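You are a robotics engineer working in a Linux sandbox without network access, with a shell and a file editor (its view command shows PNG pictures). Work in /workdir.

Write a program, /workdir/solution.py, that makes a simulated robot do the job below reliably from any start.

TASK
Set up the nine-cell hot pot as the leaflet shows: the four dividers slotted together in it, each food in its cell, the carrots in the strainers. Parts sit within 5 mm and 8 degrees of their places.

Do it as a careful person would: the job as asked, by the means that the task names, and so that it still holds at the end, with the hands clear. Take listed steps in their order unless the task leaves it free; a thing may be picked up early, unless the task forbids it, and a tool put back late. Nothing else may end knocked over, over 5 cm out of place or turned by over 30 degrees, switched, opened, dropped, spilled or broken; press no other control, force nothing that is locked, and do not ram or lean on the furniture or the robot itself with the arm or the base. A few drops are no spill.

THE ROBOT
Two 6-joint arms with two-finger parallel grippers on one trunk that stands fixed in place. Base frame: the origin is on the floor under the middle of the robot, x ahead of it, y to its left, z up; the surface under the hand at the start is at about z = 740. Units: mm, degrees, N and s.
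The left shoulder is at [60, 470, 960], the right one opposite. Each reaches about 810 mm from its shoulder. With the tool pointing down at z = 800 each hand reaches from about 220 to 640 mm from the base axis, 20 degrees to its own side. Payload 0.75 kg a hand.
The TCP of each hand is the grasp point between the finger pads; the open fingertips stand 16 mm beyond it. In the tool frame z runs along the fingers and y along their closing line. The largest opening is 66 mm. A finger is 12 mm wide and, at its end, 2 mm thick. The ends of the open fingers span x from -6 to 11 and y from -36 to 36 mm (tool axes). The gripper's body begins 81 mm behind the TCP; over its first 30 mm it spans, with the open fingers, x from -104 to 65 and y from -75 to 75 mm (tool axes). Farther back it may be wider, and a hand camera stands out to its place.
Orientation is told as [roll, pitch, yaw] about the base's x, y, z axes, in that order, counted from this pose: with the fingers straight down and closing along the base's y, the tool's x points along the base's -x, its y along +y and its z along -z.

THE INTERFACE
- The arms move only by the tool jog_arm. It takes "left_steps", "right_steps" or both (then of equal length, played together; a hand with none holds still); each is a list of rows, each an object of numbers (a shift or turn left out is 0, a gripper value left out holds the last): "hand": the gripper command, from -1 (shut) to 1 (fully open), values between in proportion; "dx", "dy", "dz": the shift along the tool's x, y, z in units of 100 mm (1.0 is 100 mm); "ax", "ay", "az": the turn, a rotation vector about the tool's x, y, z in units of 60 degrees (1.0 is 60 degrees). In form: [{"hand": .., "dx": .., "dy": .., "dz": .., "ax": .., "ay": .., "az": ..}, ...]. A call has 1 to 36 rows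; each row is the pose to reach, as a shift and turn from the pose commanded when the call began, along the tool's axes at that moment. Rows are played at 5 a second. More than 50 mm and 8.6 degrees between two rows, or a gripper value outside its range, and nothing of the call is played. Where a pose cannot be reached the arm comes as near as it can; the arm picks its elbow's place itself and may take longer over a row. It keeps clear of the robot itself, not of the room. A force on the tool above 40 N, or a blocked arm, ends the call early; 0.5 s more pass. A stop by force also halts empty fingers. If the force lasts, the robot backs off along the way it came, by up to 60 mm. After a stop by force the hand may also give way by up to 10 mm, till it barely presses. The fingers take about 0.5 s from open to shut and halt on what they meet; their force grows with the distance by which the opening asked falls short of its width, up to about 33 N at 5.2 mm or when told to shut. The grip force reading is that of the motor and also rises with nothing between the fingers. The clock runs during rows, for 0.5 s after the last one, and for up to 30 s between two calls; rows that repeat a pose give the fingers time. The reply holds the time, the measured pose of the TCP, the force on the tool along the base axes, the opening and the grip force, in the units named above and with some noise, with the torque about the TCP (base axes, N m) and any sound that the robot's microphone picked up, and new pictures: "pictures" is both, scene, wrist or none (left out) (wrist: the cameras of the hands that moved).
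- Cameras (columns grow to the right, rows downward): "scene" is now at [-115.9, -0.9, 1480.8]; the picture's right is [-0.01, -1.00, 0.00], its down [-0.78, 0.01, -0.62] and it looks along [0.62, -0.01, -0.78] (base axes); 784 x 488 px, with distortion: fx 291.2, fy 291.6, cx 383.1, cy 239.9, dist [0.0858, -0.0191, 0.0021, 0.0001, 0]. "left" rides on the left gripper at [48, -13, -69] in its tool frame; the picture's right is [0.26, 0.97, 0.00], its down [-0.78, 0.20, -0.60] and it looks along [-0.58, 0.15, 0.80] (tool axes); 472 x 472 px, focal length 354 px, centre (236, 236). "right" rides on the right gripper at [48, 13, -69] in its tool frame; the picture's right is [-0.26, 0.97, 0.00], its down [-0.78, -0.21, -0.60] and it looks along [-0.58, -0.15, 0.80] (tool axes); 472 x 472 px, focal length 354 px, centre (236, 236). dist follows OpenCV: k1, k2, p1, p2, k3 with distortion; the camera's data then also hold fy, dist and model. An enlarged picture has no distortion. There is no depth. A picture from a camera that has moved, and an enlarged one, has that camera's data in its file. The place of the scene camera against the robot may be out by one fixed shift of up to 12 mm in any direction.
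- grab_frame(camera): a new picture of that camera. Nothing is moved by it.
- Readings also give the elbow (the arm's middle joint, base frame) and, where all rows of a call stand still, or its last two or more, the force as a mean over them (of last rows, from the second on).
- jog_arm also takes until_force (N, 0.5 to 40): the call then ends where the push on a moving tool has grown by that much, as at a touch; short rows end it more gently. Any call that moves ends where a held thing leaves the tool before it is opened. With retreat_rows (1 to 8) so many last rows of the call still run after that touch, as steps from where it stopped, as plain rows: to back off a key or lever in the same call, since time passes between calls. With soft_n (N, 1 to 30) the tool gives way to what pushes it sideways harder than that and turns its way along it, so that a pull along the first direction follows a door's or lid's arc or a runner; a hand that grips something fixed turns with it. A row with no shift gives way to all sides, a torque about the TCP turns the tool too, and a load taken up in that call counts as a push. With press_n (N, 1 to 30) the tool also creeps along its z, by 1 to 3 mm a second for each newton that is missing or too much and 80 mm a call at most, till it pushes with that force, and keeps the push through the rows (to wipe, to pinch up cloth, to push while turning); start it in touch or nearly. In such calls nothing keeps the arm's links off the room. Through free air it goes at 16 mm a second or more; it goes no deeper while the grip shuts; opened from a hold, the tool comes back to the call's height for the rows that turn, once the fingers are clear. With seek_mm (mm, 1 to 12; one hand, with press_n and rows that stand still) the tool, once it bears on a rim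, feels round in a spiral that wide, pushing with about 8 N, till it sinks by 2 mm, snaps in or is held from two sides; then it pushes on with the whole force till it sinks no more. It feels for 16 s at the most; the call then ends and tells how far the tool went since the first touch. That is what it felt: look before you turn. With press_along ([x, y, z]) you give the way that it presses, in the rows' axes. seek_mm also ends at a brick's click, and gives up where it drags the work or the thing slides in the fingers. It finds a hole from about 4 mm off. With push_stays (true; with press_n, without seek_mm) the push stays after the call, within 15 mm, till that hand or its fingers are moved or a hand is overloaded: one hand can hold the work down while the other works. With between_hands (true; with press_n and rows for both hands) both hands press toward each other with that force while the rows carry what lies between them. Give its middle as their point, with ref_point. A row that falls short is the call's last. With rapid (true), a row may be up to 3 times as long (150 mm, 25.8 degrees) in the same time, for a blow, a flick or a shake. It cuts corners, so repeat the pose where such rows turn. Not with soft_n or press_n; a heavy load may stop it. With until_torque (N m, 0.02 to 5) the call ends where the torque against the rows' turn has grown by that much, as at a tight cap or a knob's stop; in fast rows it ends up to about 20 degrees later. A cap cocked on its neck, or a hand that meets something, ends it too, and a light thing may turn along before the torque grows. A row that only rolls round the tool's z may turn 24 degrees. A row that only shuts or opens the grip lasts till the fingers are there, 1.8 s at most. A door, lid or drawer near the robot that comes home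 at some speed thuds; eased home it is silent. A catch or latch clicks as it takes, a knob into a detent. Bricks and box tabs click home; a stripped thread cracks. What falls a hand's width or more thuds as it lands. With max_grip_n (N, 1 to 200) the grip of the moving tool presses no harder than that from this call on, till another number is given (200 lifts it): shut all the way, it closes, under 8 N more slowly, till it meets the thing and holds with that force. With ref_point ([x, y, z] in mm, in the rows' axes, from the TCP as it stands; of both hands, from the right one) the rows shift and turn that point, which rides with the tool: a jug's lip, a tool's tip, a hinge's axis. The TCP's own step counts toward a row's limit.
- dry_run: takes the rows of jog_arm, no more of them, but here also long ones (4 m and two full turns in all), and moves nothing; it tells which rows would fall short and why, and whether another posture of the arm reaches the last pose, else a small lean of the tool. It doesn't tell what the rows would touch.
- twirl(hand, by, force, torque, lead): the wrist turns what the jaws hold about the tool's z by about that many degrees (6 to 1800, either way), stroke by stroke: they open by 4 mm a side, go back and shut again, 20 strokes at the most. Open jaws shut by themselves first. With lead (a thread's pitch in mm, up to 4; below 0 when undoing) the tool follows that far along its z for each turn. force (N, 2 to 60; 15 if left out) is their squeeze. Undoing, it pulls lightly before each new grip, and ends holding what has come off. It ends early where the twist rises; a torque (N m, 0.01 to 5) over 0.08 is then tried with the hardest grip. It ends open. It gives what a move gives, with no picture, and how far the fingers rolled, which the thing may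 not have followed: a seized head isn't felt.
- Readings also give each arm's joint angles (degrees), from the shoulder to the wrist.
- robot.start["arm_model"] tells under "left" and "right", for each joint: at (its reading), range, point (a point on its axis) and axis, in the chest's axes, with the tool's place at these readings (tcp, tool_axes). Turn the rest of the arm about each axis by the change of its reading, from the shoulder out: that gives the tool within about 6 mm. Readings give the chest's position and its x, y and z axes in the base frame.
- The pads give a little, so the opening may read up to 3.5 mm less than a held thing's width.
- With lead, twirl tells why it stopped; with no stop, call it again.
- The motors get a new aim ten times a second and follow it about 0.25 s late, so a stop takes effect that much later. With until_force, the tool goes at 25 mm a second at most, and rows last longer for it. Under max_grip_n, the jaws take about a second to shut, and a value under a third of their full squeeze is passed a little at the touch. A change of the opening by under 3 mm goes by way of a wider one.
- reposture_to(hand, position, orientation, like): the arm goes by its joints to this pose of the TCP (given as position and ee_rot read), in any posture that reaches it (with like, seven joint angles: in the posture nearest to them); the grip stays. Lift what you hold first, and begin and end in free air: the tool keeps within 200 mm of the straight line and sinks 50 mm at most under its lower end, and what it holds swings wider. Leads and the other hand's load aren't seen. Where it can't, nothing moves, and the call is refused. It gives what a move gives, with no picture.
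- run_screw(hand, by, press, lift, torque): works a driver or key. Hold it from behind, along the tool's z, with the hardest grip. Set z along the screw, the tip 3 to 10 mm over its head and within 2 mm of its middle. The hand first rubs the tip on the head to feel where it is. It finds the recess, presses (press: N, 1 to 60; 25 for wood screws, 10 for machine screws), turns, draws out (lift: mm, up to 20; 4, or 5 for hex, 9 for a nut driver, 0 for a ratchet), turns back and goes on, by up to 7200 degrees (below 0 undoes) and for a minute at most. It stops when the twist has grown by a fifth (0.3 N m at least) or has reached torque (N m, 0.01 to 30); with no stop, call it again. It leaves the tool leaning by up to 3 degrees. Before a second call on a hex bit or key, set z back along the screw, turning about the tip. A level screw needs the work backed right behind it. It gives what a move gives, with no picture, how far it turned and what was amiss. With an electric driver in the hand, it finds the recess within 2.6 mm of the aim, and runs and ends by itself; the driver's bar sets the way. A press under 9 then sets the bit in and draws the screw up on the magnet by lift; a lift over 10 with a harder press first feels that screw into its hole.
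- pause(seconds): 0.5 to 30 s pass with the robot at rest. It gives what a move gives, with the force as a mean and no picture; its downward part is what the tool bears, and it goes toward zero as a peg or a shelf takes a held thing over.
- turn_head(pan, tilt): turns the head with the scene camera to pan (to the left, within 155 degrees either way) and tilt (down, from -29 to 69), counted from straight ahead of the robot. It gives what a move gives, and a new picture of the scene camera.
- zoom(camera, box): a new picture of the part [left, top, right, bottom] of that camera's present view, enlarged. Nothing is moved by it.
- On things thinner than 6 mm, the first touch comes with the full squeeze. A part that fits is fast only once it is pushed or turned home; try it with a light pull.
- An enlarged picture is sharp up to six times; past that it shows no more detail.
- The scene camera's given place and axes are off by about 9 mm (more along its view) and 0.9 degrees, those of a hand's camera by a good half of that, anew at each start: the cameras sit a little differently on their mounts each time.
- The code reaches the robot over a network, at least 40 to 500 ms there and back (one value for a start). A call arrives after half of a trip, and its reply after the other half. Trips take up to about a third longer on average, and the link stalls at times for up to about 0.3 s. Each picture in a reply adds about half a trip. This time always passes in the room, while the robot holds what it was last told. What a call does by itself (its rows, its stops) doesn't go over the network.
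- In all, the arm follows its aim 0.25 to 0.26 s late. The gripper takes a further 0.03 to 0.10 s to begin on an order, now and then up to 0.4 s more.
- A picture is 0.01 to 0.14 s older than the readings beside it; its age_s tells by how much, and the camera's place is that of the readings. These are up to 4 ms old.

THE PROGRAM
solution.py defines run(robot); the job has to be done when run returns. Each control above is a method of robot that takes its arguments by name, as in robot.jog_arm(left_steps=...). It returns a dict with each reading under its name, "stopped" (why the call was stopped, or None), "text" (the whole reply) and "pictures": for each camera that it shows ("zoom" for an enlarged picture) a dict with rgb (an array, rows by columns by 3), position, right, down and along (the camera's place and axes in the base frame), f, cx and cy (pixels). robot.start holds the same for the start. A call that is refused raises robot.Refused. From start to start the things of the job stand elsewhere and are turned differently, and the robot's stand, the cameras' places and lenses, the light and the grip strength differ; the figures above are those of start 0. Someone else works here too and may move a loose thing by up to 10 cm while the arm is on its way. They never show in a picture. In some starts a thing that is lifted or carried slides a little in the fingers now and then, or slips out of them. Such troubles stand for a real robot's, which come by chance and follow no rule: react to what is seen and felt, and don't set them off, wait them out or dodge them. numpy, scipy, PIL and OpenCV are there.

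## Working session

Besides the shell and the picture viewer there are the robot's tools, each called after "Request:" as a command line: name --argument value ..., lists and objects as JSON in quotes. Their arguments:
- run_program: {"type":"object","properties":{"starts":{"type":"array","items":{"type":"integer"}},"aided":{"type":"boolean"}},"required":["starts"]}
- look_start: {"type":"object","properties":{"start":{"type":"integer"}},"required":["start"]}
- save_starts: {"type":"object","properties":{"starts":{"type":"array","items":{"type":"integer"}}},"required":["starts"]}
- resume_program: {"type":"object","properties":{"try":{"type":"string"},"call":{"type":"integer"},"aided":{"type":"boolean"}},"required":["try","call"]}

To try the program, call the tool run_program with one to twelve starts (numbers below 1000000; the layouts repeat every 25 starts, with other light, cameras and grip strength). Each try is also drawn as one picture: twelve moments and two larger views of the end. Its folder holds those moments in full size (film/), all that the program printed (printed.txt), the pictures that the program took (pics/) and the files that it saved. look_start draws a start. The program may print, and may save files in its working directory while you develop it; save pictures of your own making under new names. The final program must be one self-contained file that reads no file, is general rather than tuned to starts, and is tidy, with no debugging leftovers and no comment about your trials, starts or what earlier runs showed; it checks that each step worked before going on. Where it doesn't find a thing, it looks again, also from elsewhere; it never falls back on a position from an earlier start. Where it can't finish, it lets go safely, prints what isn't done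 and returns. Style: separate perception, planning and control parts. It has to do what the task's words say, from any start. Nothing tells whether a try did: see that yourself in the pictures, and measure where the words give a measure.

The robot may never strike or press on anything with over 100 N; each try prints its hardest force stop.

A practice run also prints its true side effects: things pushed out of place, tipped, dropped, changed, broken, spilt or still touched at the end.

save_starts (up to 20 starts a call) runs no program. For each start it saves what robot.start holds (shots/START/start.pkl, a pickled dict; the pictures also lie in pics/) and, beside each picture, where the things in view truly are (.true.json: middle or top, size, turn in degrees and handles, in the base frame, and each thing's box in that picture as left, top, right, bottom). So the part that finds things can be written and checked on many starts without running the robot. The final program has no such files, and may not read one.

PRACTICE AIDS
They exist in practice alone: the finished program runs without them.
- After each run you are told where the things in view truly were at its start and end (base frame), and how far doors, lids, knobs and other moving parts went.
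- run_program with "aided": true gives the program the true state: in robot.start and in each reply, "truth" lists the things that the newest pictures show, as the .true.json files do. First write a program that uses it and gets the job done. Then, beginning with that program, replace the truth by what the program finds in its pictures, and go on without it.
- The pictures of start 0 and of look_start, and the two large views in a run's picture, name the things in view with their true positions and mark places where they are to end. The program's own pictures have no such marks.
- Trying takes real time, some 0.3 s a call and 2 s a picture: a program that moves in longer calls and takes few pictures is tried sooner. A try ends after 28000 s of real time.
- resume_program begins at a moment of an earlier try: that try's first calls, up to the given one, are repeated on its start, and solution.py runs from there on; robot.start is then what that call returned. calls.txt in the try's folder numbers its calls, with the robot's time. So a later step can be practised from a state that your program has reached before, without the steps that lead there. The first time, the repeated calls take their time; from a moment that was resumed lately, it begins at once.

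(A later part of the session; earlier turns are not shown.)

```bash
cd /workdir && cat src/i_sight.py
```

```text
# ======================================================================================
# Perception: looking
# ======================================================================================


class Sight:
    """Takes pictures and keeps the world and the arms' calibration up to date. It moves no arm."""

    def __init__(self, link, arms, world):
        self.link, self.arms, self.world = link, arms, world
        self.scene_camera = link.readings["pictures"]["scene"]
        self.scene_error = None
        self.recent = []
        self.pans = itertools.cycle((0, 8, -8))

    def aim_head(self):
        """Turns the head to the table, a little differently each time."""
        self.scene_camera = self.link.call("turn_head", pan=next(self.pans), tilt=50)["pictures"]["scene"]

    def hide_arms(self, view, own=None):
        for arm in self.arms:
            tool = arm.pose
            if arm is own:
                for side in (-1, 1):
                    tip, knuckle, root = (finger_corners(side, arm.opening, back) for back in (0, 55, 80))
                    base = np.r_[knuckle + 12 * Z, root]
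                    view.block(carry(tool, np.r_[tip, knuckle]), 4)
                    view.block(carry(tool, np.r_[base, base + 40 * side * Y]), 4)
                continue
            cube = np.array(list(itertools.product((-38, 38), repeat=3)))
            joints = arm.chain.frames(arm.chain.joints(tool))[1][1:4]
            links = [np.r_[a + cube, b + cube] for a, b in zip(joints, joints[1:])]
            for piece in list(carry(tool, hand_pieces(arm.opening)).reshape(-1, 8, 3)) + links:
                if view.depth(piece).min() > 10:
                    view.block(piece, 3 * view.focal / view.depth(piece).mean())

    def scene_view(self, points):
        """An enlarged picture of the scene camera that shows the points."""
        camera = self.scene_camera
        local = (points - camera["position"]) @ np.array([camera["right"], camera["down"], camera["along"]]).T
        lens = np.array([[camera["f"], 0, camera["cx"]], [0, camera.get("fy", camera["f"]), camera["cy"]], [0, 0, 1]])
        distortion = np.array(camera.get("dist", np.zeros(5)), float)
        pixels = cv2.projectPoints(local, np.zeros(3), np.zeros(3), lens, distortion)[0][:, 0]
        size = np.array(camera["rgb"].shape[1::-1])
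        half = size * np.clip(((np.ptp(pixels, axis=0) + 24) / size).max(), 1 / 6, 1) / 2
        middle = np.clip((pixels.min(axis=0) + pixels.max(axis=0)) / 2, half, size - half)
        box = np.round(np.r_[middle - half, middle + half]).astype(int).tolist()
        view = View(self.link.call("zoom", camera="scene", box=box)["pictures"]["zoom"])
        if self.scene_error is not None:
            view.pose = view.told @ self.scene_error
        self.hide_arms(view)
        return view

    def view_of(self, points):
        """Like scene_view, but a close picture taken since the last move serves again."""
        self.recent = [(time, view) for time, view in self.recent if time == self.link.moves]
        for _, view in self.recent:
            pixels = view.project(points)
            if np.all((pixels > 4) & (pixels < view.size - 4)):
                return view
        self.recent.append((self.link.moves, self.scene_view(points)))
        return self.recent[-1][1]

    def picture(self, arm):
        return View(self.link.call("grab_frame", camera=arm.side)["pictures"][arm.side])

    def find_camera(self, arm):
        """Measures where a hand's camera sits; tells whether the fingers showed clearly."""
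        arm.mount, fit = find_mount(self.picture(arm), arm.reading, arm.opening)
        note("mount", arm.side, fit)
        return fit.good(0.7, 20)

    def hand_view(self, arm):
        view = self.picture(arm)
        view.pose, view.reading = arm.pose @ arm.mount, arm.reading
        self.hide_arms(view, own=arm)
        return view

    def register(self, arm, view, without=()):
        """Lets an arm's calibration learn from its hand's picture; tells whether things were where they should be."""
        tool, spread = arm.calibration.true_pose(view.reading), arm.calibration.spread(view.reading)
        view.pose = tool @ arm.mount
        effort = 4 if np.linalg.norm(spread[3:]) > 1.5 * DEG else 1
        fit = fit_shape([view], shape_of(self.world.standing(without), tool), tool, spread, effort=effort)
        note("bearings", arm.side, fit, twist_between(fit.pose, tool))
        trusted = bool((fit.good(0.48, 8) or fit.good(0.4, 45)) and np.linalg.norm(fit.state) < 6)
        if trusted:
            arm.calibration.learn(view.reading, tool @ inverse(fit.pose) @ tool, fit.information)
            view.pose = arm.calibration.true_pose(view.reading) @ arm.mount
        return trusted

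    def calibrate(self, arm, views):
        """Starts an arm's calibration. A first fit may slip along repeating edges, so the views lead in turn until all agree."""
        for first in range(len(views)):
            if all(self.register(arm, view) for view in views[first:] + views[:first]):
                return True
            arm.calibration = Calibration(arm.chain)
        return False

    def bearings(self, arm, without=()):
        """A hand's picture, and whether the things around were where they should be and told its pose."""
        view = self.hand_view(arm)
        unhidden = view.blocked.copy()
        for thing in self.world.parts:
            if thing.holder:
                for body in thing.shape.bodies or [thing.corners(np.eye(4))]:
                    view.block(carry(thing.holder.held_pose, body), 10)
        trusted = self.register(arm, view, without)
        view.blocked = unhidden
        return view, trusted

    def fit_thing(self, thing, views, guess, spread, effort=1):
        return fit_shape(views, thing.shape, guess, spread, self.world.boxes([thing]), effort)

    def fit_standing(self, thing, view, guess, reach, degrees, effort=1):
        """Fits a part that may have slid and turned on its floor; None if it isn't there."""
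        lean = 1.2 * (thing.kind in DIVIDERS)
        degrees *= {"corn": 0, "carrot": 0, "mushroom": 2}.get(thing.kind, 0.25 if lean else 1)
        foot = flat_pose(*guess[:2, 3], thing.corners(guess)[:, 2].min(), yaw_of(guess))
        spread = spread_about(foot, guess, spread_of((reach, reach, lean), (lean / 3, lean / 3, degrees)))
        fit = self.fit_thing(thing, [view], guess, spread, effort)
        share = coloured_share(view, thing.kind, fit.pose, self.world.boxes([thing])) if thing.shape.bodies else 1
        note("standing", thing.kind, fit, share, twist_between(guess, fit.pose))
        return fit if fit.good(0.42, 4) and share > 0.25 or fit.good(0.6, 12) else None

    def confirm(self, thing, view, reach=2.0):
        """Updates a part that is still about where it was; tells whether it is."""
        fit = self.fit_standing(thing, view, thing.pose, reach, 1.5 * reach)
        if fit:
            thing.pose = fit.pose
        return fit is not None

    def confirm_held(self, arm, views):
        """Updates how a part sits in the fingers; tells whether it is there."""
        thing, guess = arm.held, arm.held_pose
        spreads = [(arm.pose, spread_of((3, 1.2, 3), (0.8, 3, 0.8))),
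                   (arm.pose, spread_of((6, 1.2, 7), (1, 4 if thing.kind in DIVIDERS else 12, 1)))]
        if thing.kind == "strainer":
            spreads.append((guess @ pose(STRAINER_GRIP), spread_of(2, (1.5, 1.5, 20))))
        fits = [self.fit_thing(thing, views, guess, spread_about(pivot, guess, spread), 3) for pivot, spread in spreads]
        fit = max(fits, key=lambda other: other.score + (other is fits[0]))
        note("held", thing.kind, fit, twist_between(np.eye(4), inverse(arm.pose) @ fit.pose @ inverse(arm.grip)))
        if fit.good(0.4, 4):
            arm.grip = inverse(arm.pose) @ fit.pose
        return fit.good(0.4, 4)

    def confirm_vessel(self, vessel, least=0.0):
        """The same for the pot, tray or rack, together with what is in it. A shift under least is ignored."""
        group = self.world.with_contents(vessel)
        view = self.view_of(np.concatenate([thing.corners() for thing in group]))
        shown = [vessel] if vessel is self.world.pot else group
        fit = fit_shape([view], shape_of(shown, vessel.pose), vessel.pose,
                        spread_of((3, 3, 0), (0, 0, 1)), self.world.boxes(shown), effort=2)
        note("vessel", vessel.kind, fit, twist_between(vessel.pose, fit.pose))
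        if fit.good(0.45, 12) and np.abs(vessel.corners(fit.pose) - vessel.corners()).max() > least:
            self.world.move(vessel, fit.pose)
        return fit.good(0.45, 12)

    def wide_view(self):
        return self.scene_view(np.array(list(itertools.product((230, WORK_AREA[1, 0]), WORK_AREA[:, 1], (740, 800)))))

    def search_vessel(self, wide, shape, lines, level, yaws, without):
        spread = spread_of((7, 5, 0), (0, 0, 1.5))
        fits = []
        for x, y, yaw in TopView(wide, TABLE + level).outlines(lines, yaws, 5):
            guess = flat_pose(x, y, TABLE, yaw)
            unlevelled = spread_about(wide.pose, guess, SCENE_CAMERA_SPREAD)
            fits.append(fit_shape([wide], shape, guess, unlevelled if self.scene_error is None else spread,
                                  self.world.boxes(without), effort=2))
        note("search", *fits)
        return max(fits, key=lambda fit: fit.score)

    def search_pot(self, wide):
        pot = self.world.pot
        group = self.world.with_contents(pot)
        fit = self.search_vessel(wide, pot.shape, sides_of(117, 117), POT_RIM, np.arange(-45, 45, 2) * DEG, group)
        if not fit.good(0.45, 25):
            return False
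        if pot.pose is None:
            view = self.scene_view(pot.corners(fit.pose))
            seen = self.fit_thing(pot, [view], fit.pose, spread_of(4, 1), effort=3).pose
            self.scene_error = levelling(view.told, seen)
            wide.pose = wide.told @ self.scene_error
            pot.pose = view.told @ self.scene_error @ inverse(view.told) @ seen
        else:
            self.world.move(pot, fit.pose)
        return self.confirm_vessel(pot)

    def search_tray(self, wide):
        tray = self.world.tray
        fit = self.search_vessel(wide, tray.shape, sides_of(TRAY_HALF, TRAY_HALF), TRAY_RIM,
                                 np.arange(-45, 45, 2) * DEG, self.world.with_contents(tray))
        if fit.good(0.45, 15):
            if tray.pose is not None:
                self.world.move(tray, fit.pose)
            tray.pose = fit.pose
        return fit.good(0.45, 15) and self.confirm_vessel(tray)

    def search_rack(self, wide):
        rack = self.world.rack
        group = self.world.with_contents(rack)
        slots = rack_slots(np.eye(4)) if rack.pose is None else [inverse(rack.pose) @ part.pose for part in group[1:]]
        if not slots:
            return False
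        shape = Shape.joined([(rack.shape, np.eye(4))] + [(SHAPES["upper divider"], slot) for slot in slots])
        lines = np.array([[(end * DIVIDER_LENGTH / 2, slot[1, 3]) for end in (-1, 1)] for slot in slots])
        fit = self.search_vessel(wide, shape, lines, RACK_FLOOR + DIVIDER_HEIGHT, np.arange(-60, 60, 2) * DEG, group)
        if fit.good(0.4, 20):
            if rack.pose is not None:
                self.world.move(rack, fit.pose)
            rack.pose = fit.pose
        return fit.good(0.4, 20)

    def search_places(self, thing, places, view_of):
        for place in places:
            if not self.world.is_taken(place, thing.kind):
                fit = self.fit_standing(thing, view_of(thing.corners(place)), place, 2, 2, 2)
                if fit and (thing.kind in DIVIDERS or fit.good(0.55)):
                    return fit.pose
        return None

    def sort_dividers(self, views):
        """Settles which of the dividers in the rack have their slots up."""
        dividers = [part for part in self.world.with_contents(self.world.rack) if part.kind in DIVIDERS]

        def slots_down(part):
            lower, upper = (fit_shape(views, SHAPES[kind], part.pose, spread_of(1, 0.4), self.world.boxes([part]), 2)
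                            for kind in DIVIDERS)
            note("kind", part.pose, lower, upper, upper.score - lower.score)
            return upper.score - lower.score

        for part, place in zip(dividers, [part.pose for part in sorted(dividers, key=slots_down)]):
            part.pose = place

    def search_coloured(self, thing, wide, view_of):
        strainer = thing.kind == "strainer"
        middle = STRAINER_GRIP if strainer else Z * FOOD_SIZES[thing.kind][1] * 0.6
        top = TopView(wide, TABLE + TRAY_FLOOR + middle[2])
        tray_yaw = 0 if self.world.tray.pose is None else yaw_of(self.world.tray.pose)
        yaws = np.arange(0, 360, 20) if strainer else (0,) if thing.kind in ROUND_FOODS else (0, 30, -30)
        for spot in top.blobs(colour_mask(wide, thing.kind), 12 if strainer else 22, 6):
            guesses = [flat_pose(*spot, tray_yaw + yaw * DEG) @ pose(-middle) for yaw in yaws]
            guesses = [at_height(guess, self.world.floor(guess[:3, 3], thing.kind)) for guess in guesses]
            if any(part.kind in FOOD_SIZES and not strainer and np.linalg.norm(part.position[:2] - spot[:2]) < 25
                   or part.kind == thing.kind and np.linalg.norm(carry(part.pose, middle) - spot) < 20
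                   for part in self.world.standing()):
                continue
            view = view_of(np.concatenate([thing.corners(guess) for guess in guesses]))
            fits = [fit for guess in guesses if (fit := self.fit_standing(thing, view, guess, 4, 8, 2))]
            if fits := [fit for fit in fits if fit.good(0.55)]:
                return max(fits, key=lambda fit: fit.score).pose
        return None

    def search_lost(self, seats, wide, view_of):
        """Looks for the lost parts all over a wide view, and at the places that are made for them."""
        world = self.world
        for part in world.lost():
            places = [seat.place(world) for seat in seats if seat.kind == part.kind]
            if part.kind not in DIVIDERS:
                part.pose = self.search_coloured(part, wide, view_of)
            elif world.rack.pose is not None:
                places = rack_slots(world.rack.pose) + places
            if part.pose is None:
                part.pose = self.search_places(part, places, view_of)

    def survey(self, seats):
        """Finds everything that is in no hand: where it was or else anywhere. Returns the vessels that do not show."""
        world = self.world
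        wide = functools.cache(self.wide_view)
        missing = []
        for vessel, search in ((world.pot, self.search_pot), (world.tray, self.search_tray), (world.rack, self.search_rack)):
            if not (vessel.pose is not None and self.confirm_vessel(vessel)) and not search(wide()):
                missing.append(vessel)
        if world.pot in missing:
            return missing
        free = [part for part in world.standing() if part in world.parts]
        for part in [part for part in free if not self.confirm(part, self.view_of(part.corners()))]:
            part.lose()
        if world.lost():
            self.search_lost(seats, wide(), self.view_of)
        return missing
```

```bash
cd /workdir && cat src/k_plan.py
```

```text
# ======================================================================================
# Planning: the leaflet's layout
# ======================================================================================


class Seat:
    """Where a part belongs, in cells from the pot's middle: ahead, and to the left."""

    def __init__(self, kind, ahead, left, yaw=0):
        self.kind, self.name = kind, f"the {kind} at cell ({ahead:+g}, {left:+g})"
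        height = POT_FLOOR + DIVIDER_HEIGHT / 2 * (kind in DIVIDERS) + CUP_FLOOR * (kind == "carrot")
        self.in_pot = flat_pose(ahead * CELL, left * CELL, height, yaw * DEG)

    def place(self, world):
        return world.pot.pose @ self.in_pot

    def occupant(self, world):
        middle = self.place(world)[:3, 3]
        return next((thing for thing in world.standing()
                     if thing.kind == self.kind and np.linalg.norm(thing.position - middle) < 30), None)

    def misfit(self, world):
        """How far its part is off, as a share of what the task allows."""
        thing = self.occupant(world)
        if thing is None:
            return np.inf
        distance, angle = min((gap(thing.pose, place) for place in alike(self.kind, self.place(world))), key=lambda g: g[1])
        return max(distance / 5, (tilt_of(thing.pose) if self.kind in ROUND_FOODS else angle) / (8 * DEG))

    def builds_on(self, other):
        """Dividers go in one after the other and before all else, and a strainer before its carrot."""
        same_cell = np.allclose(self.in_pot[:2, 3], other.in_pot[:2, 3])
        return SEATS.index(other) < SEATS.index(self) and (other.kind in DIVIDERS or same_cell)

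    def is_due(self, world, allowed):
        """Whether its part is to be brought or set right now."""
        if self.kind in DIVIDERS and any(other.occupant(world) for other in SEATS if other.builds_on(self)):
            return False
        return self.misfit(world) > allowed and all(other.occupant(world) for other in SEATS if self.builds_on(other))


SEATS = [Seat("lower divider", 0.5, 0, 90), Seat("lower divider", -0.5, 0, 90),
         Seat("upper divider", 0, -0.5), Seat("upper divider", 0, 0.5),
         Seat("strainer", 0, 1, 90), Seat("strainer", 0, -1, -90),
         Seat("tofu", 1, 0), Seat("tofu", -1, 0), Seat("corn", 1, 1), Seat("corn", -1, -1),
         Seat("soup", 0, 0), Seat("carrot", 0, 1), Seat("carrot", 0, -1),
         Seat("mushroom", -1, 1), Seat("mushroom", 1, -1)]


def alike(kind, place):
    """The poses in which a part looks the same as in this one."""
    count = 1 if kind == "strainer" else 2 if kind in DIVIDERS else 4
    return [place @ flat_pose(0, 0, 0, 2 * np.pi * k / count) for k in range(count)]


# ======================================================================================
# Planning: keeping clear
# ======================================================================================

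TRUNK_FRONT, TRUNK_TOP = 195.0, 838.0


class Prism(typing.NamedTuple):
    """An upright block with rounded corners in a part's frame; hollow if it has a wall."""
    half: tuple
    top: float
    corner: float = 0.0
    at: tuple = (0.0, 0.0)
    wall: float = np.inf

    def distance(self, points):
        """Seen from above."""
        beyond = np.abs(points[:, :2] - self.at) - self.half + self.corner
        outside = np.hypot(*np.maximum(beyond, 0).T) + np.minimum(beyond.max(axis=1), 0) - self.corner
        return np.maximum(outside, -outside - self.wall)


PRISMS = {
    "pot": [Prism((119, 119), POT_RIM, 13, wall=4.8), Prism((119, 119), POT_FLOOR, 13),
            *(Prism((39, 12), 59, at=(0, y)) for y in (-131, 131)),
            *(Prism((6, 4), 55, at=(x, y)) for x in (-CELL / 2, CELL / 2) for y in (-110, 110))],
    "tray": [Prism((TRAY_HALF,) * 2, TRAY_RIM, 13, wall=4), Prism((TRAY_HALF,) * 2, TRAY_FLOOR, 13)],
    "rack": [Prism(tuple(RACK_HALF), 29)],
    "strainer": [Prism((CUP_RADIUS,) * 2, CUP_HEIGHT + 1.5, CUP_RADIUS, wall=7), Prism((6, 7), 100, 2, (STRAINER_GRIP[0], 0))],
    **{kind: [Prism((DIVIDER_LENGTH / 2, 1), DIVIDER_HEIGHT / 2)] for kind in DIVIDERS},
    **{kind: [Prism((width / 2,) * 2, height, width / 2 if kind in ROUND_FOODS else 2)]
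       for kind, (width, height) in FOOD_SIZES.items()}}


def skin(corners, spacing):
    """Points on the faces of a piece that is given by its 2 x 2 x 2 corners."""
    counts = [int(np.linalg.norm(np.diff(corners, axis=k), axis=-1).max() / spacing) + 2 for k in range(3)]
    grid = np.einsum("ai,bj,ck,ijkx->abcx", *(np.linspace((1, 0), (0, 1), count) for count in counts), corners)
    outside = np.ones(counts, bool)
    outside[1:-1, 1:-1, 1:-1] = False
    return grid[outside]


@functools.cache
def hand_points(opening):
    return np.concatenate([skin(piece, 2.5 if piece[..., 2].max() > 0 else 9) for piece in hand_pieces(opening)])


@functools.cache
def part_points(kind):
    if SHAPES[kind].bodies:
        return np.concatenate(SHAPES[kind].bodies)
    return skin(Thing(kind).corners(np.eye(4)).reshape(2, 2, 2, 3), 5)


def rise_needed(points, things, margin):
    """How far the points must rise to be above all that is under them or beside them within the margin."""
    rise = np.max(np.where(points[:, 0] < TRUNK_FRONT, TRUNK_TOP, TABLE) - points[:, 2])
    points = points[points[:, 2] < TABLE + 110 - rise]
    for thing in things:
        local = carry(inverse(thing.pose), points)
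        for prism in PRISMS[thing.kind]:
            low = local[local[:, 2] < prism.top - rise]
            rise = np.max(prism.top - low[prism.distance(low) < margin, 2], initial=rise)
    return rise


def route(world, arm, goal, opening, clearance=14.0):
    """Stations that take a hand and what it holds up, over everything, and down to the goal."""
    start = arm.pose
    points = hand_points(round(max(opening, arm.opening)))[::3]
    if arm.held:
        points = np.r_[points, carry(arm.grip, part_points(arm.held.kind))]
    low = min(start[2, 3], goal[2, 3])
    count = int(gap(start, goal)[0] / 15 + 2 * gap(start, arm.between(start, goal, 0.5))[1] / (8 * DEG)) + 2
    swept = [carry(at_height(arm.between(start, goal, share), low), points) for share in np.linspace(0, 1, count)]
    level = low + rise_needed(np.concatenate(swept), world.standing(), clearance) + clearance
    return [at_height(end, max(level, end[2, 3])) for end in (start, goal)] + [goal]


def viewpoint(arm, point, yaw, height):
    """A pose at that height from which the hand's camera looks at the point, leaning no more than it must."""
    outward = unit((point - arm.chain.shoulder) * (1, 1, 0))
    for lean in np.arange(0, 45, 5) * DEG:
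        tool = tool_pose((0, 0, height), np.arctan2(outward[1], outward[0]) + yaw, outward * np.tan(lean) - Z)
        eye, along = (tool @ arm.mount)[:3, 3], (tool @ arm.mount)[:3, 2]
        tool = shifted(tool, (point - eye - along * min((point[2] - eye[2]) / along[2], 300)) * (1, 1, 0))
        if arm.reaches(tool) and tool[0, 3] > TRUNK_FRONT + 30:
            return tool
    return None


def watchpoint(arm, pot):
    """A pose beside the pot from which one hand's camera sees what the other hand holds over it."""
    side = np.sign(arm.chain.shoulder[1])
    return pot.pose @ tool_pose((0, side * 235, 175), -side * 90 * DEG, (0, -side * 0.6, -1))


# ======================================================================================
# Planning: grasps and moves
# ======================================================================================

FINGER_GAP, RELEASE_GAP, NUDGE_OPENING, STAND_OFF = 8.0, 1.5, 8.0, 45.0


class Grasp(typing.NamedTuple):
    """The tool's pose in the frame of the thing, the thing's width there, and the fingers' opening as they come."""
    tool: np.ndarray
    width: float
    opening: float
    cost: float


class Move(typing.NamedTuple):
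    cost: float
    arm: object
    thing: Thing
    grasp: Grasp
    goal: np.ndarray


def best_first(options):
    return sorted(options, key=lambda option: option.cost)


def pinches(point, depth, widths, leans, cost=0.0):
    """Grasps with the fingertips depth beyond a point; widths maps yaw to width. They lean about the closing line."""
    def tool(yaw, lean):
        return tool_pose(point, yaw * DEG) @ pose(rotation=turn(Y * lean * DEG)) @ pose(Z * depth - FINGER_TIP)

    return best_first(Grasp(tool(yaw, lean), width, max(width + 2 * FINGER_GAP, 24), cost + (lean / 12) ** 2)
                      for yaw, width in widths.items() for lean in leans)


@functools.cache
def grasps(kind):
    if kind in DIVIDERS:
        return pinches(Z * (DIVIDER_HEIGHT / 2 - 9), 9, {0: 2, 180: 2}, range(-40, 41, 5))
    if kind == "strainer":
        return pinches(STRAINER_GRIP + Z * 2, 10, {0: 14, 90: 12, 180: 14, 270: 12}, range(-70, 71, 5))
    width, height = FOOD_SIZES[kind]
    yaws = range(0, 360, 45 if kind in ROUND_FOODS else 90)
    level = 9 if kind == "mushroom" else max(height - 14, 11.5)
    return pinches(Z * level, 4, dict.fromkeys(yaws, width), range(-35, 36, 5))


@functools.cache
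def far_grasps(kind):
    """For a strainer at the end of the arm's reach: the fingertips just get hold of its grip, askew if need be."""
    widths = dict.fromkeys(range(0, 360, 10) if kind == "strainer" else (), 15)
    return pinches(STRAINER_GRIP + Z * 5, 4, widths, range(-70, -44, 2), 12)


def stand_off(tool):
    """Where the hand has a look before it goes there: above, or behind if its camera hangs low."""
    return shifted(tool, STAND_OFF * (Z if tool[2, 0] > 0 else -tool[:3, 2]))


def can_work_at(arm, tool):
    return arm.reaches(tool, 3) and arm.reaches(shifted(tool, Z * 90), 3)


def can_take(arm, grasp, place, things):
    tool = place @ grasp.tool
    return (can_work_at(arm, tool) and arm.reaches(stand_off(tool), 3)
            and rise_needed(carry(tool, hand_points(grasp.opening)), things, 3) < -1.5)


def release_height(tool, width, things, margin=1):
    """How far short of its place a thing must be let go, for the fingers to have room."""
    return max(0.0, rise_needed(carry(tool, hand_points(width + 2 * RELEASE_GAP)), things, margin) + 0.5)


def approach(thing, goal, things):
    """The height over its goal from which a part is let down, and its step aside from a strainer's handle."""
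    strainers = [other for other in things if other.kind == "strainer"]
    rise = rise_needed(carry(goal, part_points(thing.kind)), [other for other in things if other not in strainers], 25)
    aside = sum((-10 * other.pose[:3, 0] for other in strainers if other.covers(goal[:3, 3], 15)), np.zeros(3))
    return max(rise, 10) + 14, aside


def placings(arms, thing, holds, goals, things):
    """The ways to set the thing down at one of the goals with one of the grasps, best first."""
    moves = []
    for arm, goal, grasp in itertools.product(arms, goals, holds):
        tool = goal @ grasp.tool
        if can_work_at(arm, tool):
            drop = release_height(tool, grasp.width, things)
            if drop < (40 if thing.kind in FOOD_SIZES else 1):
                cost = grasp.cost + arm.strain(tool) + (drop + release_height(tool, grasp.width, things, 4)) / 2
                moves.append(Move(cost, arm, thing, grasp, goal))
    return best_first(moves)


def feasible(moves, things):
    """The moves whose grasp can be had where their thing stands, best first; with a narrower opening if need be."""
    moves = [move._replace(cost=move.cost + move.arm.strain(move.thing.pose @ move.grasp.tool)) for move in moves]
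    moves = [move._replace(cost=move.cost + less / 2, grasp=move.grasp._replace(opening=move.grasp.opening - less))
             for move in moves for less in (0, 4, 8) if move.grasp.opening - less >= move.grasp.width + FINGER_GAP]
    return (move for move in best_first(moves) if can_take(move.arm, move.grasp, move.thing.pose, things))


def takings(arms, thing, holds, things):
    """The ways to get at the thing where it stands, best first."""
    return feasible((Move(grasp.cost, arm, thing, grasp, thing.pose) for arm in arms for grasp in holds), things)


def direct_move(candidates, ways, things):
    """The best of the ways to set a part down for which one of the candidates can be taken, from any side that looks alike."""
    moves = [Move(way.cost + 3 * (k > 0 and thing.kind in FOOD_SIZES), way.arm, thing,
                  way.grasp._replace(tool=own @ way.grasp.tool), way.goal @ inverse(own))
             for thing in candidates for way in ways for k, own in enumerate(alike(thing.kind, np.eye(4)))]
    return next(feasible(moves, things), None)


def free_spots(world, thing):
    """Places on the bare table, in the scene camera's view, where a part can be set down for a while."""
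    things = world.standing([thing])
    disc = np.concatenate([circle(radius, TABLE + 1, 16) for radius in (15, 35)])
    return [(x, y) for x in range(275, 640, 40) for y in range(-320, 380, 40)
            if rise_needed(disc + (x, y, 0), things, 25) < 0]


def detour(world, arms, thing, ways):
    """The first of two moves, for a part that has to be set down and taken anew on its way."""
    things = world.standing([thing])
    takes = itertools.islice(takings(arms, thing, grasps(thing.kind) + far_grasps(thing.kind), world.standing()), 3)
    options = []
    for (x, y), take, yaw in itertools.product(free_spots(world, thing), takes, range(0, 360, 30)):
        spot = flat_pose(x, y, TABLE, yaw_of(thing.pose) + yaw * DEG)
        if take.arm.chain.reaches(spot @ take.grasp.tool, 20):
            length = np.linalg.norm(spot[:3, 3] - thing.position) + gap(spot, ways[0].goal)[0]
            cost = take.cost + take.arm.strain(spot @ take.grasp.tool) + length / 200 + gap(spot, thing.pose)[1]
            options += [(take._replace(cost=cost + way.cost + way.arm.strain(spot @ way.grasp.tool), goal=spot), way)
                        for way in ways[:6] if way.arm.chain.slack(spot @ way.grasp.tool) > 20]
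    for move, way in sorted(options, key=lambda option: option[0].cost):
        if all(can_take(step.arm, step.grasp, move.goal, things) for step in (move, way)):
            return move
    return None


def plan_move(world, arms, seat):
    """The next move toward filling a seat, or None if there is none."""
    seated = [other.occupant(world) for other in SEATS]
    candidates = [thing for thing in world.standing() if thing.kind == seat.kind and thing not in seated]
    candidates = [seat.occupant(world)] if seat.occupant(world) else candidates
    if not candidates:
        return None
    ways = placings(arms, candidates[0], grasps(seat.kind), [seat.place(world)], world.standing([seat.occupant(world)]))
    moves = [direct_move(candidates, ways, world.standing())]
    if ways and not any(moves) and seat.kind not in DIVIDERS:
        moves = [detour(world, arms, thing, [way for way in ways if way.arm is arm])
                 for thing in candidates for arm in {way.arm.side: way.arm for way in ways}.values()]
    return min(filter(None, moves), key=lambda move: move.cost, default=None)


def plan_nudge(world, arms, seat):
    """A way to draw a food to its place with the fingertips on its top, as the fingers have no room beside it."""
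    thing = seat.occupant(world)
    place = flat_pose(*seat.place(world)[:2, 3], thing.position[2], yaw_of(thing.pose if thing.kind in ROUND_FOODS else world.pot.pose))
    goal = min(alike(thing.kind, place), key=lambda turned: gap(turned, thing.pose)[1])
    top, things = FOOD_SIZES[thing.kind][1], world.standing([thing])
    for point in [Z * top, *circle(5, top, 8)]:
        touches = pinches(point, 0, dict.fromkeys(range(0, 360, 15), 0), range(-20, 21, 5))
        for move in takings(arms, thing, [touch._replace(opening=NUDGE_OPENING) for touch in touches], things):
            if release_height(goal @ move.grasp.tool, NUDGE_OPENING, things) == 0:
                return move._replace(goal=goal)
    return None


def best_goal(world, arm, places):
    """The easiest of these places for the part as the hand holds it, turned as suits the hand; None if none will do."""
    thing = arm.held
    turns = (0, 15, 30, 45, 60, 75) if thing.kind in ROUND_FOODS and len(places) == 1 else (0,)
    goals = [goal @ flat_pose(0, 0, 0, yaw * DEG) for place in places for goal in alike(thing.kind, place) for yaw in turns]
    ways = placings([arm], thing, [Grasp(inverse(arm.grip), arm.width, arm.width, 0)], goals, world.standing())
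    return min(ways, key=lambda way: way.cost + np.dot(gap(way.goal, arm.held_pose), (0.005, 8))).goal if ways else None


def plan_put(world, arm, seats=()):
    """Where a part that is already in the hand goes: to one of the seats if it can, else out of the way."""
    thing = arm.held
    for seat in seats:
        if seat.kind == thing.kind and not seat.occupant(world):
            if (goal := best_goal(world, arm, [seat.place(world)])) is not None:
                return goal
    if thing.kind in DIVIDERS:
        spare = [slot for slot in rack_slots(world.rack.pose) if not world.is_taken(slot, thing.kind)]
    else:
        spare = [flat_pose(x, y, TABLE, yaw_of(arm.held_pose) + yaw * DEG) for x, y in free_spots(world, thing) for yaw in (-40, 0, 40)]
    return best_goal(world, arm, spare)


# ======================================================================================
# Planning: sliding the pot
# ======================================================================================

WORKPLACE = flat_pose(328, -5, TABLE)
POT_OUTLINE = np.concatenate([edge_shape(points).ends[:, 0] for points in (rounded_square(119, 13, 1), rectangle(39, 143, 48))])


def slid(a, b, share):
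    return flat_pose(*(a + (b - a) * share)[:3, 3], yaw_of(a) + wrap(yaw_of(b) - yaw_of(a)) * share)


def pot_grasp(arm, places, things):
    """A pinch of the wall on the arm's own side that serves at all these places of the pot."""
    point = np.array([-74, np.sign(arm.chain.shoulder[1]) * POT_WALL, POT_RIM - 10])
    for grasp in pinches(point, 10, {0: 3}, range(-45, 46, 5)):
        if all(can_take(arm, grasp, place, things) for place in places):
            return grasp
    return None


def plan_slide(world, arms, wanted):
    """The place nearest to the wanted one to which the pot slides freely, and each arm's grasp for that."""
    pot = world.pot
    things = world.standing(world.with_contents(pot))
    options = itertools.product(range(-60, 101, 20), range(-100, 101, 5), (14, 9, 5, 2))
    for x, y, margin in sorted(options, key=lambda o: np.hypot(o[0], o[1]) + 300 / o[2]):
        goal = shifted(wanted, (x, y, 0))
        swept = np.concatenate([carry(slid(pot.pose, goal, share), POT_OUTLINE) for share in np.linspace(0.1, 1, 28)])
        if goal[0, 3] >= WORKPLACE[0, 3] and rise_needed(swept, things, margin) < 0:
            holds = [pot_grasp(arm, (pot.pose, goal), things) for arm in arms]
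            if all(holds):
                return goal, holds
    return None, None
```

```bash
cd /workdir && cat src/m_control.py src/n_handling.py
```

```text
# ======================================================================================
# Control: moving soft arms with friction
# ======================================================================================

MAX_OPENING = 66.0
MAX_ROWS = 36


class Trouble(Exception):
    """A step did not work out."""


class Link:
    """The robot's controls, with the newest readings kept."""

    def __init__(self, robot):
        self.robot = robot
        self.readings = dict(robot.start)
        self.moves = 0

    def call(self, name, **arguments):
        try:
            reply = getattr(self.robot, name)(**arguments)
        except self.robot.Refused as refusal:
            raise Trouble(f"{name} was refused: {refusal}") from refusal
        self.readings.update(reply)
        self.moves += name not in ("zoom", "grab_frame")
        return reply

    def play(self, tracks, opening=None, **options):
        """Plays a list of commanded poses for each drive, all together."""
        fingers = {} if opening is None else {"hand": float(np.clip(2 * opening / MAX_OPENING - 1, -1, 1))}
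        for first in range(0, max(map(len, tracks.values())), MAX_ROWS):
            parts = {drive: track[first:first + MAX_ROWS] for drive, track in tracks.items()}
            steps = {drive.side + "_steps": [drive.row(command) | fingers for command in part] for drive, part in parts.items()}
            reply = self.call("jog_arm", **steps, **options)
            stopped = reply["stopped"] or "out of reach" * ("out of reach" in reply["text"])
            for drive, part in parts.items():
                drive.command = drive.relaxed() if stopped else part[-1]
                drive.command_known &= not stopped
            if stopped:
                raise Trouble(f"the move was stopped: {stopped}")


class Friction:
    """Learns how far each joint's command has to lead it: sag plus a band against the motion."""

    PRIOR = np.array([[0, 0, .29, 0], [-.05, -.14, .24, .055], [0, -.15, .25, .055],
                      [0, 0, .16, 0], [0, 0, .09, 0], [0, 0, .33, 0]]) * DEG
    SPREAD = np.array([[.03, 0, .1, 0], [.15, .05, .15, .02], [.1, .06, .1, .02],
                       [.03, .3, .05, .1], [.03, .3, .05, .1], [.03, .3, .08, 0]]) * DEG
    NOISE = 0.2 * DEG

    def __init__(self):
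        self.weights = self.PRIOR.copy()
        self.covariance = np.array([np.diag(s**2) for s in self.SPREAD])

    @staticmethod
    def features(loads, way):
        return np.stack([np.ones(6), loads, way, way * np.abs(loads)], axis=1)

    def lead(self, loads, way):
        return np.sum(self.weights * self.features(loads, way), axis=1)

    def learn(self, loads, way, lead, joints):
        features = self.features(loads, way)
        for j in np.flatnonzero(joints):
            self.covariance[j] += np.diag(0.1 * self.SPREAD[j]) ** 2
            spread = self.covariance[j] @ features[j]
            variance = features[j] @ spread + self.NOISE**2
            surprise = np.clip(lead[j] - self.weights[j] @ features[j], -2.5 * variance**0.5, 2.5 * variance**0.5)
            self.weights[j] += spread * surprise / variance
            self.covariance[j] -= np.outer(spread, spread) / variance


class Drive:
    """Works out the commands that make one arm's readings follow a path."""

    def __init__(self, link, side):
        self.link, self.side = link, side
        self.chain = Chain(link.readings["arm_model"][side], np.round(link.readings["chest position"]))
        self.friction = Friction()
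        self.command = self.reading
        self.command_known = False
        self.way, self.run = np.zeros(6), np.zeros(6)
        self.payload = 0.0

    @property
    def reading(self):
        angles = self.link.readings[self.side + "_ee_rot"]
        rotation = Rotation.from_euler("xyz", angles, degrees=True).as_matrix() @ TOOL_DOWN
        return pose(self.link.readings[self.side + "_position"], rotation)

    @property
    def opening(self):
        return self.link.readings[self.side + "_gripper_width"]

    @property
    def squeezes(self):
        return self.link.readings[self.side + "_grasp_force"] > 2

    def loads(self, q):
        return self.chain.loads(q, self.payload)

    def relaxed(self):
        """The command that holds the arm where it stands without pressing on anything."""
        q = self.chain.joints(self.reading)
        self.way = np.zeros(6)
        return self.chain.tool(q + self.friction.lead(self.loads(q), self.way))

    def anchor(self):
        """Gives the arm an absolute command where it stands, since rows count from the command."""
        command = self.relaxed()
        angles = Rotation.from_matrix(command[:3, :3] @ TOOL_DOWN).as_euler("xyz", degrees=True)
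        self.link.call("reposture_to", hand=self.side, position=command[:3, 3].tolist(),
                       orientation=angles.tolist(), like=list(self.link.readings[self.side + "_joint angles"]))
        self.command, self.command_known = command, True

    def row(self, command):
        twist = twist_between(self.command, command) / np.repeat([100, 60 * DEG], 3)
        return dict(zip(("dx", "dy", "dz", "ax", "ay", "az"), twist.tolist()))

    def between(self, a, b, share):
        """A pose on the way from a to b; the wrist turns the way that keeps it within its range."""
        headings = [np.arctan2(*self.chain.to_wrist(p)[1::-1]) for p in (a, b)]
        yaws = [heading + wrap(tool_yaw(p) - heading) for p, heading in zip((a, b), headings)]
        blend = a + (b - a) * share
        return tool_pose(blend[:3, 3], yaws[0] + (yaws[1] - yaws[0]) * share, blend[:3, 2])

    def path(self, stations, speed):
        """Poses for the rows through the stations, easing in and out; speed is in mm a row."""
        stations = [self.reading] + list(stations)
        lengths = []
        for a, b in zip(stations, stations[1:]):
            angle = 2 * gap(a, self.between(a, b, 0.5))[1] / DEG
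            lengths.append(max(gap(a, b)[0] / speed, angle / min(6.0, speed / 3), 1e-3))
        marks = np.r_[0, np.cumsum(lengths)]
        poses = []
        for mark in eased(int(np.ceil(marks[-1])) + 3) * marks[-1]:
            k = min(np.searchsorted(marks, mark) - 1, len(lengths) - 1)
            poses.append(self.between(stations[k], stations[k + 1], (mark - marks[k]) / lengths[k]))
        return poses

    def commands(self, poses):
        """Leads each joint by its sag and friction, so that the readings pass through the poses."""
        track = np.array([self.chain.joints(p) for p in [self.reading] + poses])
        self.way, self.run = np.zeros(6), np.zeros(6)
        commands = []
        for k, q in enumerate(track):
            ahead = track[min(k + 3, len(track) - 1)] - q
            flips = (np.abs(ahead) > 0.05 * DEG) & (np.sign(ahead) != self.way)
            self.way[flips], self.run[flips] = np.sign(ahead[flips]), 0
            self.run += np.abs(q - track[max(k - 1, 0)])
            commands.append(self.chain.tool(q + self.friction.lead(self.loads(q), self.way)))
        return commands

    def learn_friction(self):
        if self.command_known:
            q = self.chain.joints(self.reading)
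            self.friction.learn(self.loads(q), self.way, self.chain.joints(self.command) - q, self.run > 1.2 * DEG)


def eased(count):
    """Shares of a way for so many rows, slow at both ends."""
    pace = np.minimum(1, np.minimum(np.arange(1, count + 1) / 3, np.arange(count, 0, -1) / 4))
    return np.cumsum(pace) / pace.sum()


class Arm(Drive):
    """A drive that is told true poses, with its camera's mount and what its hand holds."""

    def __init__(self, link, side):
        super().__init__(link, side)
        self.calibration = Calibration(self.chain)
        self.mount = self.held = self.grip = self.width = None
        outward = np.sign(self.chain.shoulder[1])
        self.rest = tool_pose((300, 480 * outward, 1000), -30 * DEG * outward)

    @property
    def pose(self):
        return self.calibration.true_pose(self.reading)

    @property
    def held_pose(self):
        return self.pose @ self.grip

    def reaches(self, place, slack=12.0):
        return self.chain.slack(place) > -40 and self.chain.reaches(self.calibration.reading_for(place), slack)

    def strain(self, place):
        """A cost for poses near the end of the arm's reach or of its wrist's roll."""
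        slack = self.chain.slack(place)
        return (self.chain.joints(place)[5] / (100 * DEG)) ** 2 + (max(0, 40 - slack) / 15) ** 2 + (max(0, 20 - slack) / 3) ** 2

    def go(self, stations, speed=25.0, opening=None, free=True):
        """Moves through true poses; free tells that it touches nothing at the end."""
        poses = self.path([self.calibration.reading_for(station) for station in stations], speed)
        self.link.play({self: self.commands(poses)}, opening)
        if free:
            self.learn_friction()
        note("go", self.side, stations[-1], "off", self.pose[:3, 3] - stations[-1][:3, 3], gap(self.pose, stations[-1])[1] / DEG)

    def settle(self, goal, sideways, height=5.0, tries=3):
        """Rises a little and comes down anew, aiming off by half the miss, until the hand is that near the goal."""
        aim = goal
        for _ in range(tries):
            miss = self.pose[:3, 3] - goal[:3, 3]
            if np.hypot(*miss[:2]) < sideways and abs(miss[2]) < height:
                return
            aim = shifted(aim, -np.clip(miss / 2, -1, 1))
            self.go([shifted(aim, Z * 12), aim], 5.0, free=False)

    def drag(self, goal):
        """Moves sideways against friction, aiming farther and farther beyond the goal until the hand is there."""
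        aim = goal
        for _ in range(6):
            self.go([aim], 3.0, free=False)
            miss = (self.pose[:3, 3] - goal[:3, 3]) * (1, 1, 0)
            if np.linalg.norm(miss) < 1.3:
                return
            aim = shifted(aim, -np.clip(0.8 * miss, -2.5, 2.5))

    def grips(self, width):
        return 0.72 * width - 0.9 < self.opening < width + 3 and self.squeezes

    def take(self, thing, grasp):
        self.held, self.grip, self.width, thing.holder = thing, inverse(grasp.tool), grasp.width, self
        self.payload = 0.25 if thing.kind in DIVIDERS else 0.04

    def give_up(self):
        self.held.pose, self.held.holder = self.held_pose, None
        self.held, self.payload = None, 0.0

    def set_fingers(self, opening, rows=3, **options):
        self.link.play({self: [self.relaxed()] * rows}, opening, **options)


# ======================================================================================
# Control: picking up, setting down and sliding, each checked as it goes
# ======================================================================================

FULL_GRIP = 200
GRIP_FORCES = {"tofu": 8, "soup": 15, "carrot": 15, "corn": 15, "mushroom": 12}
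SEARCH_SPOTS = [np.array([x, y, TABLE]) for y in (-260, -1, 260) for x in (400, 660)]
NUDGE_DEPTH = 3.0


class Hands:
    def __init__(self, link, arms, world, sight):
        self.link, self.arms, self.world, self.sight = link, arms, world, sight

    def other(self, arm):
        return self.arms[1 - self.arms.index(arm)]

    def travel(self, arm, goal, opening=None):
        arm.go(route(self.world, arm, goal, opening or 0), 20 if arm.held else 28, opening)

    def rise(self, arm, height):
        arm.go([shifted(arm.pose, Z * height)], 8, free=False)

    def park(self, arm):
        if gap(arm.pose, arm.rest)[0] > 40:
            self.travel(arm, arm.rest)
        if not arm.command_known:
            arm.anchor()

    def stand_by(self, arm, thing):
        """The free hand watches while a divider is set in, and keeps out of the way otherwise."""
        goal = watchpoint(arm, self.world.pot)
        if thing.kind not in DIVIDERS or not arm.reaches(goal):
            self.park(arm)
        elif gap(arm.pose, goal)[0] > 20:
            self.travel(arm, goal, MAX_OPENING)

    def find_camera(self, arm):
        inward = -np.sign(arm.chain.shoulder[1])
        for shift in ((0, 0, 0), (60, 120 * inward, -20), (0, 220 * inward, -20)):
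            self.travel(arm, shifted(arm.rest, shift), MAX_OPENING)
            if self.sight.find_camera(arm):
                return self.park(arm)
        raise Trouble(f"the {arm.side} camera does not show its fingers")

    def look_around(self, arm, thing, yaws, height):
        """A hand's pictures of a thing from several sides."""
        self.park(self.other(arm))
        views = []
        for yaw in yaws:
            goal = viewpoint(arm, at_height(thing.pose, TABLE + 30)[:3, 3], yaw * DEG, height)
            if goal is not None:
                self.travel(arm, goal, MAX_OPENING)
                views.append(self.sight.hand_view(arm))
        return views

    def search(self, seats):
        """Looks for the lost parts with the hands' cameras: where they were last seen, then all over the table."""
        for spot in [part.last_seen for part in self.world.lost() if part.last_seen is not None] + SEARCH_SPOTS:
            arm = min(self.arms, key=lambda arm: np.linalg.norm(spot - arm.chain.shoulder))
            goal = viewpoint(arm, spot, 0, 930)
            if self.world.lost() and goal is not None:
                self.park(self.other(arm))
                self.travel(arm, goal, MAX_OPENING)
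                view = self.sight.bearings(arm)[0]
                self.sight.search_lost(seats, view, lambda points: view)

    def check_pot(self):
        if not self.sight.confirm_vessel(self.world.pot, 2.5):
            raise Trouble("the pot is not where it was")

    def check_grip(self, arm, kind, width):
        note("grip", kind, arm.opening, self.link.readings[arm.side + "_grasp_force"])
        if not arm.grips(width):
            raise Trouble(f"the {kind} is not in the fingers")

    def look_at(self, arm, thing):
        is_pot = thing is self.world.pot
        view, trusted = self.sight.bearings(arm, [] if is_pot else [thing])
        if not (trusted if is_pot else self.sight.confirm(thing, view, 2 if trusted else 5)):
            raise Trouble(f"the {thing.kind} is not where it was")

    def hover(self, arm, thing, grasp):
        """Brings the open fingers over a thing and has a close look at it; returns the tool's pose for the grasp."""
        self.travel(arm, stand_off(thing.pose @ grasp.tool), grasp.opening)
        for _ in range(3):
            self.look_at(arm, thing)
            goal = thing.pose @ grasp.tool
            if gap(arm.pose, stand_off(goal))[0] < 7:
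                break
            arm.go([stand_off(goal)], 8)
        return goal

    def reach_around(self, arm, thing, grasp):
        goal = self.hover(arm, thing, grasp)
        arm.go([arm.between(goal, stand_off(goal), 0.6), goal], 6, free=False)
        arm.settle(goal, 2, 2, 2)
        if gap(arm.pose, goal)[0] > 5:
            raise Trouble(f"the fingers do not get around the {thing.kind}")

    def pick(self, arm, thing, grasp):
        self.stand_by(self.other(arm), thing)
        self.reach_around(arm, thing, grasp)
        arm.set_fingers(0, 6, max_grip_n=GRIP_FORCES.get(thing.kind, FULL_GRIP))
        self.check_grip(arm, thing.kind, grasp.width)
        arm.take(thing, grasp)
        self.rise(arm, 40)
        self.check_grip(arm, thing.kind, grasp.width)

    def look_at_held(self, arm):
        """Measures how the part sits in the fingers."""
        thing = arm.held
        self.check_grip(arm, thing.kind, arm.width)
        if thing.kind in DIVIDERS:
            views = [self.sight.view_of(np.r_[thing.corners(arm.held_pose), self.world.pot.corners()])]
            view, trusted = self.sight.bearings(self.other(arm))
            views += [view] * trusted
        else:
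            views = [self.sight.bearings(arm)[0]]
        if not self.sight.confirm_held(arm, views):
            raise Trouble(f"the {thing.kind} does not show in the fingers")

    def lower(self, arm, goal):
        """Lets the held part down step by step, and stops if it catches on something."""
        way = arm.pose[2, 3] - goal[2, 3]
        for height in np.linspace(way, 0, int(way / 32) + 2)[1:]:
            arm.go([shifted(goal, Z * height)], 5, free=False)
            if arm.pose[2, 3] - goal[2, 3] > height + 7:
                raise Trouble(f"the {arm.held.kind} does not go down")
        arm.settle(goal, 3 if arm.held.kind in DIVIDERS else 1.3, 8, 4)

    def let_go(self, arm):
        arm.set_fingers(arm.width + 2 * RELEASE_GAP + 8 * (arm.held.kind not in FOOD_SIZES), 4)
        arm.give_up()
        self.rise(arm, 50)

    def put(self, arm, goal):
        """Sets the held part down at a goal; a goal in the pot follows the pot."""
        thing, pot = arm.held, self.world.pot
        in_pot = inverse(pot.pose) @ goal if pot.covers(goal[:3, 3], POT_WALL) else None
        height, aside = approach(thing, goal, self.world.standing())

        def tool(shift):
            return shifted(goal @ inverse(arm.grip), shift)

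        self.stand_by(self.other(arm), thing)
        self.travel(arm, tool(Z * height + aside))
        for _ in range(3):
            if in_pot is not None:
                self.check_pot()
                goal = pot.pose @ in_pot
            self.look_at_held(arm)
            goal = best_goal(self.world, arm, [goal])
            if goal is None:
                raise Trouble(f"the {thing.kind} cannot be set down as it is held")
            distance, angle = gap(arm.pose, tool(Z * height + aside))
            if distance < 7 and angle < 3 * DEG:
                break
            self.travel(arm, tool(Z * height + aside))
        drop = release_height(tool(0), arm.width, self.world.standing())
        note("put", thing.kind, "drop", drop)
        arm.go([tool(Z * (height - 4)), tool(Z * (height - 10))], 4)
        arm.settle(tool(Z * (height - 10)), 1.5 if thing.kind in DIVIDERS else 3)
        self.lower(arm, tool(Z * drop))
        self.let_go(arm)
        self.check_result(arm, thing, goal)

    def check_result(self, arm, thing, goal):
        thing.pose = goal
        arm.set_fingers(MAX_OPENING, 2)
        if not self.sight.confirm(thing, self.sight.bearings(arm, [thing])[0], 3):
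            raise Trouble(f"the {thing.kind} does not stand where it was left")

    def set_aside(self, arm, goal):
        """Sets the held part down on a spare place by feel alone."""
        tool = goal @ inverse(arm.grip)
        self.park(self.other(arm))
        self.travel(arm, shifted(tool, Z * approach(arm.held, goal, self.world.standing())[0]))
        with contextlib.suppress(Trouble):
            self.lower(arm, tool)
        self.let_go(arm)

    def nudge(self, arm, thing, touch, goal):
        """Draws a food a few millimetres, with the fingertips pressed lightly on its top."""
        self.park(self.other(arm))
        start = self.hover(arm, thing, touch._replace(opening=24))
        arm.go([shifted(start, Z * 30)], 8, touch.opening)
        arm.go([shifted(start, -Z * NUDGE_DEPTH)], 4, free=False)
        end = at_height(goal @ inverse(thing.pose) @ arm.pose, start[2, 3] - NUDGE_DEPTH)
        arm.drag(end)
        self.rise(arm, 55)
        self.check_result(arm, thing, goal)

    def slide_pot(self, goal, holds):
        """Slides the pot over the table, with one of its walls pinched in each hand."""
        pot = self.world.pot
        for arm in self.arms:
            self.park(arm)
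        for arm, grasp in zip(self.arms, holds):
            self.reach_around(arm, pot, grasp)
        self.link.play({arm: [arm.relaxed()] * 4 for arm in self.arms}, 0, max_grip_n=FULL_GRIP)
        for arm, grasp in zip(self.arms, holds):
            self.check_grip(arm, "pot", grasp.width)
        places = [slid(pot.pose, goal, share) for share in eased(int(gap(pot.pose, goal)[0] / 8) + 5)]
        grips = {arm: inverse(pot.pose) @ arm.pose for arm in self.arms}
        self.link.play({arm: arm.commands([arm.calibration.reading_for(place @ grip) for place in places])
                        for arm, grip in grips.items()})
        for arm in self.arms:
            note("slid", arm.side, arm.opening, arm.pose @ inverse(grips[arm]), goal)
        self.link.play({arm: [arm.relaxed()] * 2 for arm in self.arms})
        self.world.move(pot, at_height(slid(*(arm.pose @ inverse(grip) for arm, grip in grips.items()), 0.5), TABLE))
        self.link.play({arm: [arm.relaxed()] * 3 for arm in self.arms}, holds[0].width + 10)
        for arm in self.arms:
            self.rise(arm, 50)
            self.park(arm)

    def withdraw(self):
        """After a trouble: frees the fingers of anything but a part that is still held, and parks the arms."""
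        for arm in self.arms:
            if arm.held and not arm.grips(arm.width):
                thing = arm.held
                arm.give_up()
                thing.lose()
            if not arm.held and arm.squeezes:
                arm.set_fingers(min(arm.opening + 7, MAX_OPENING))
        for arm in self.arms:
            self.park(arm)
```

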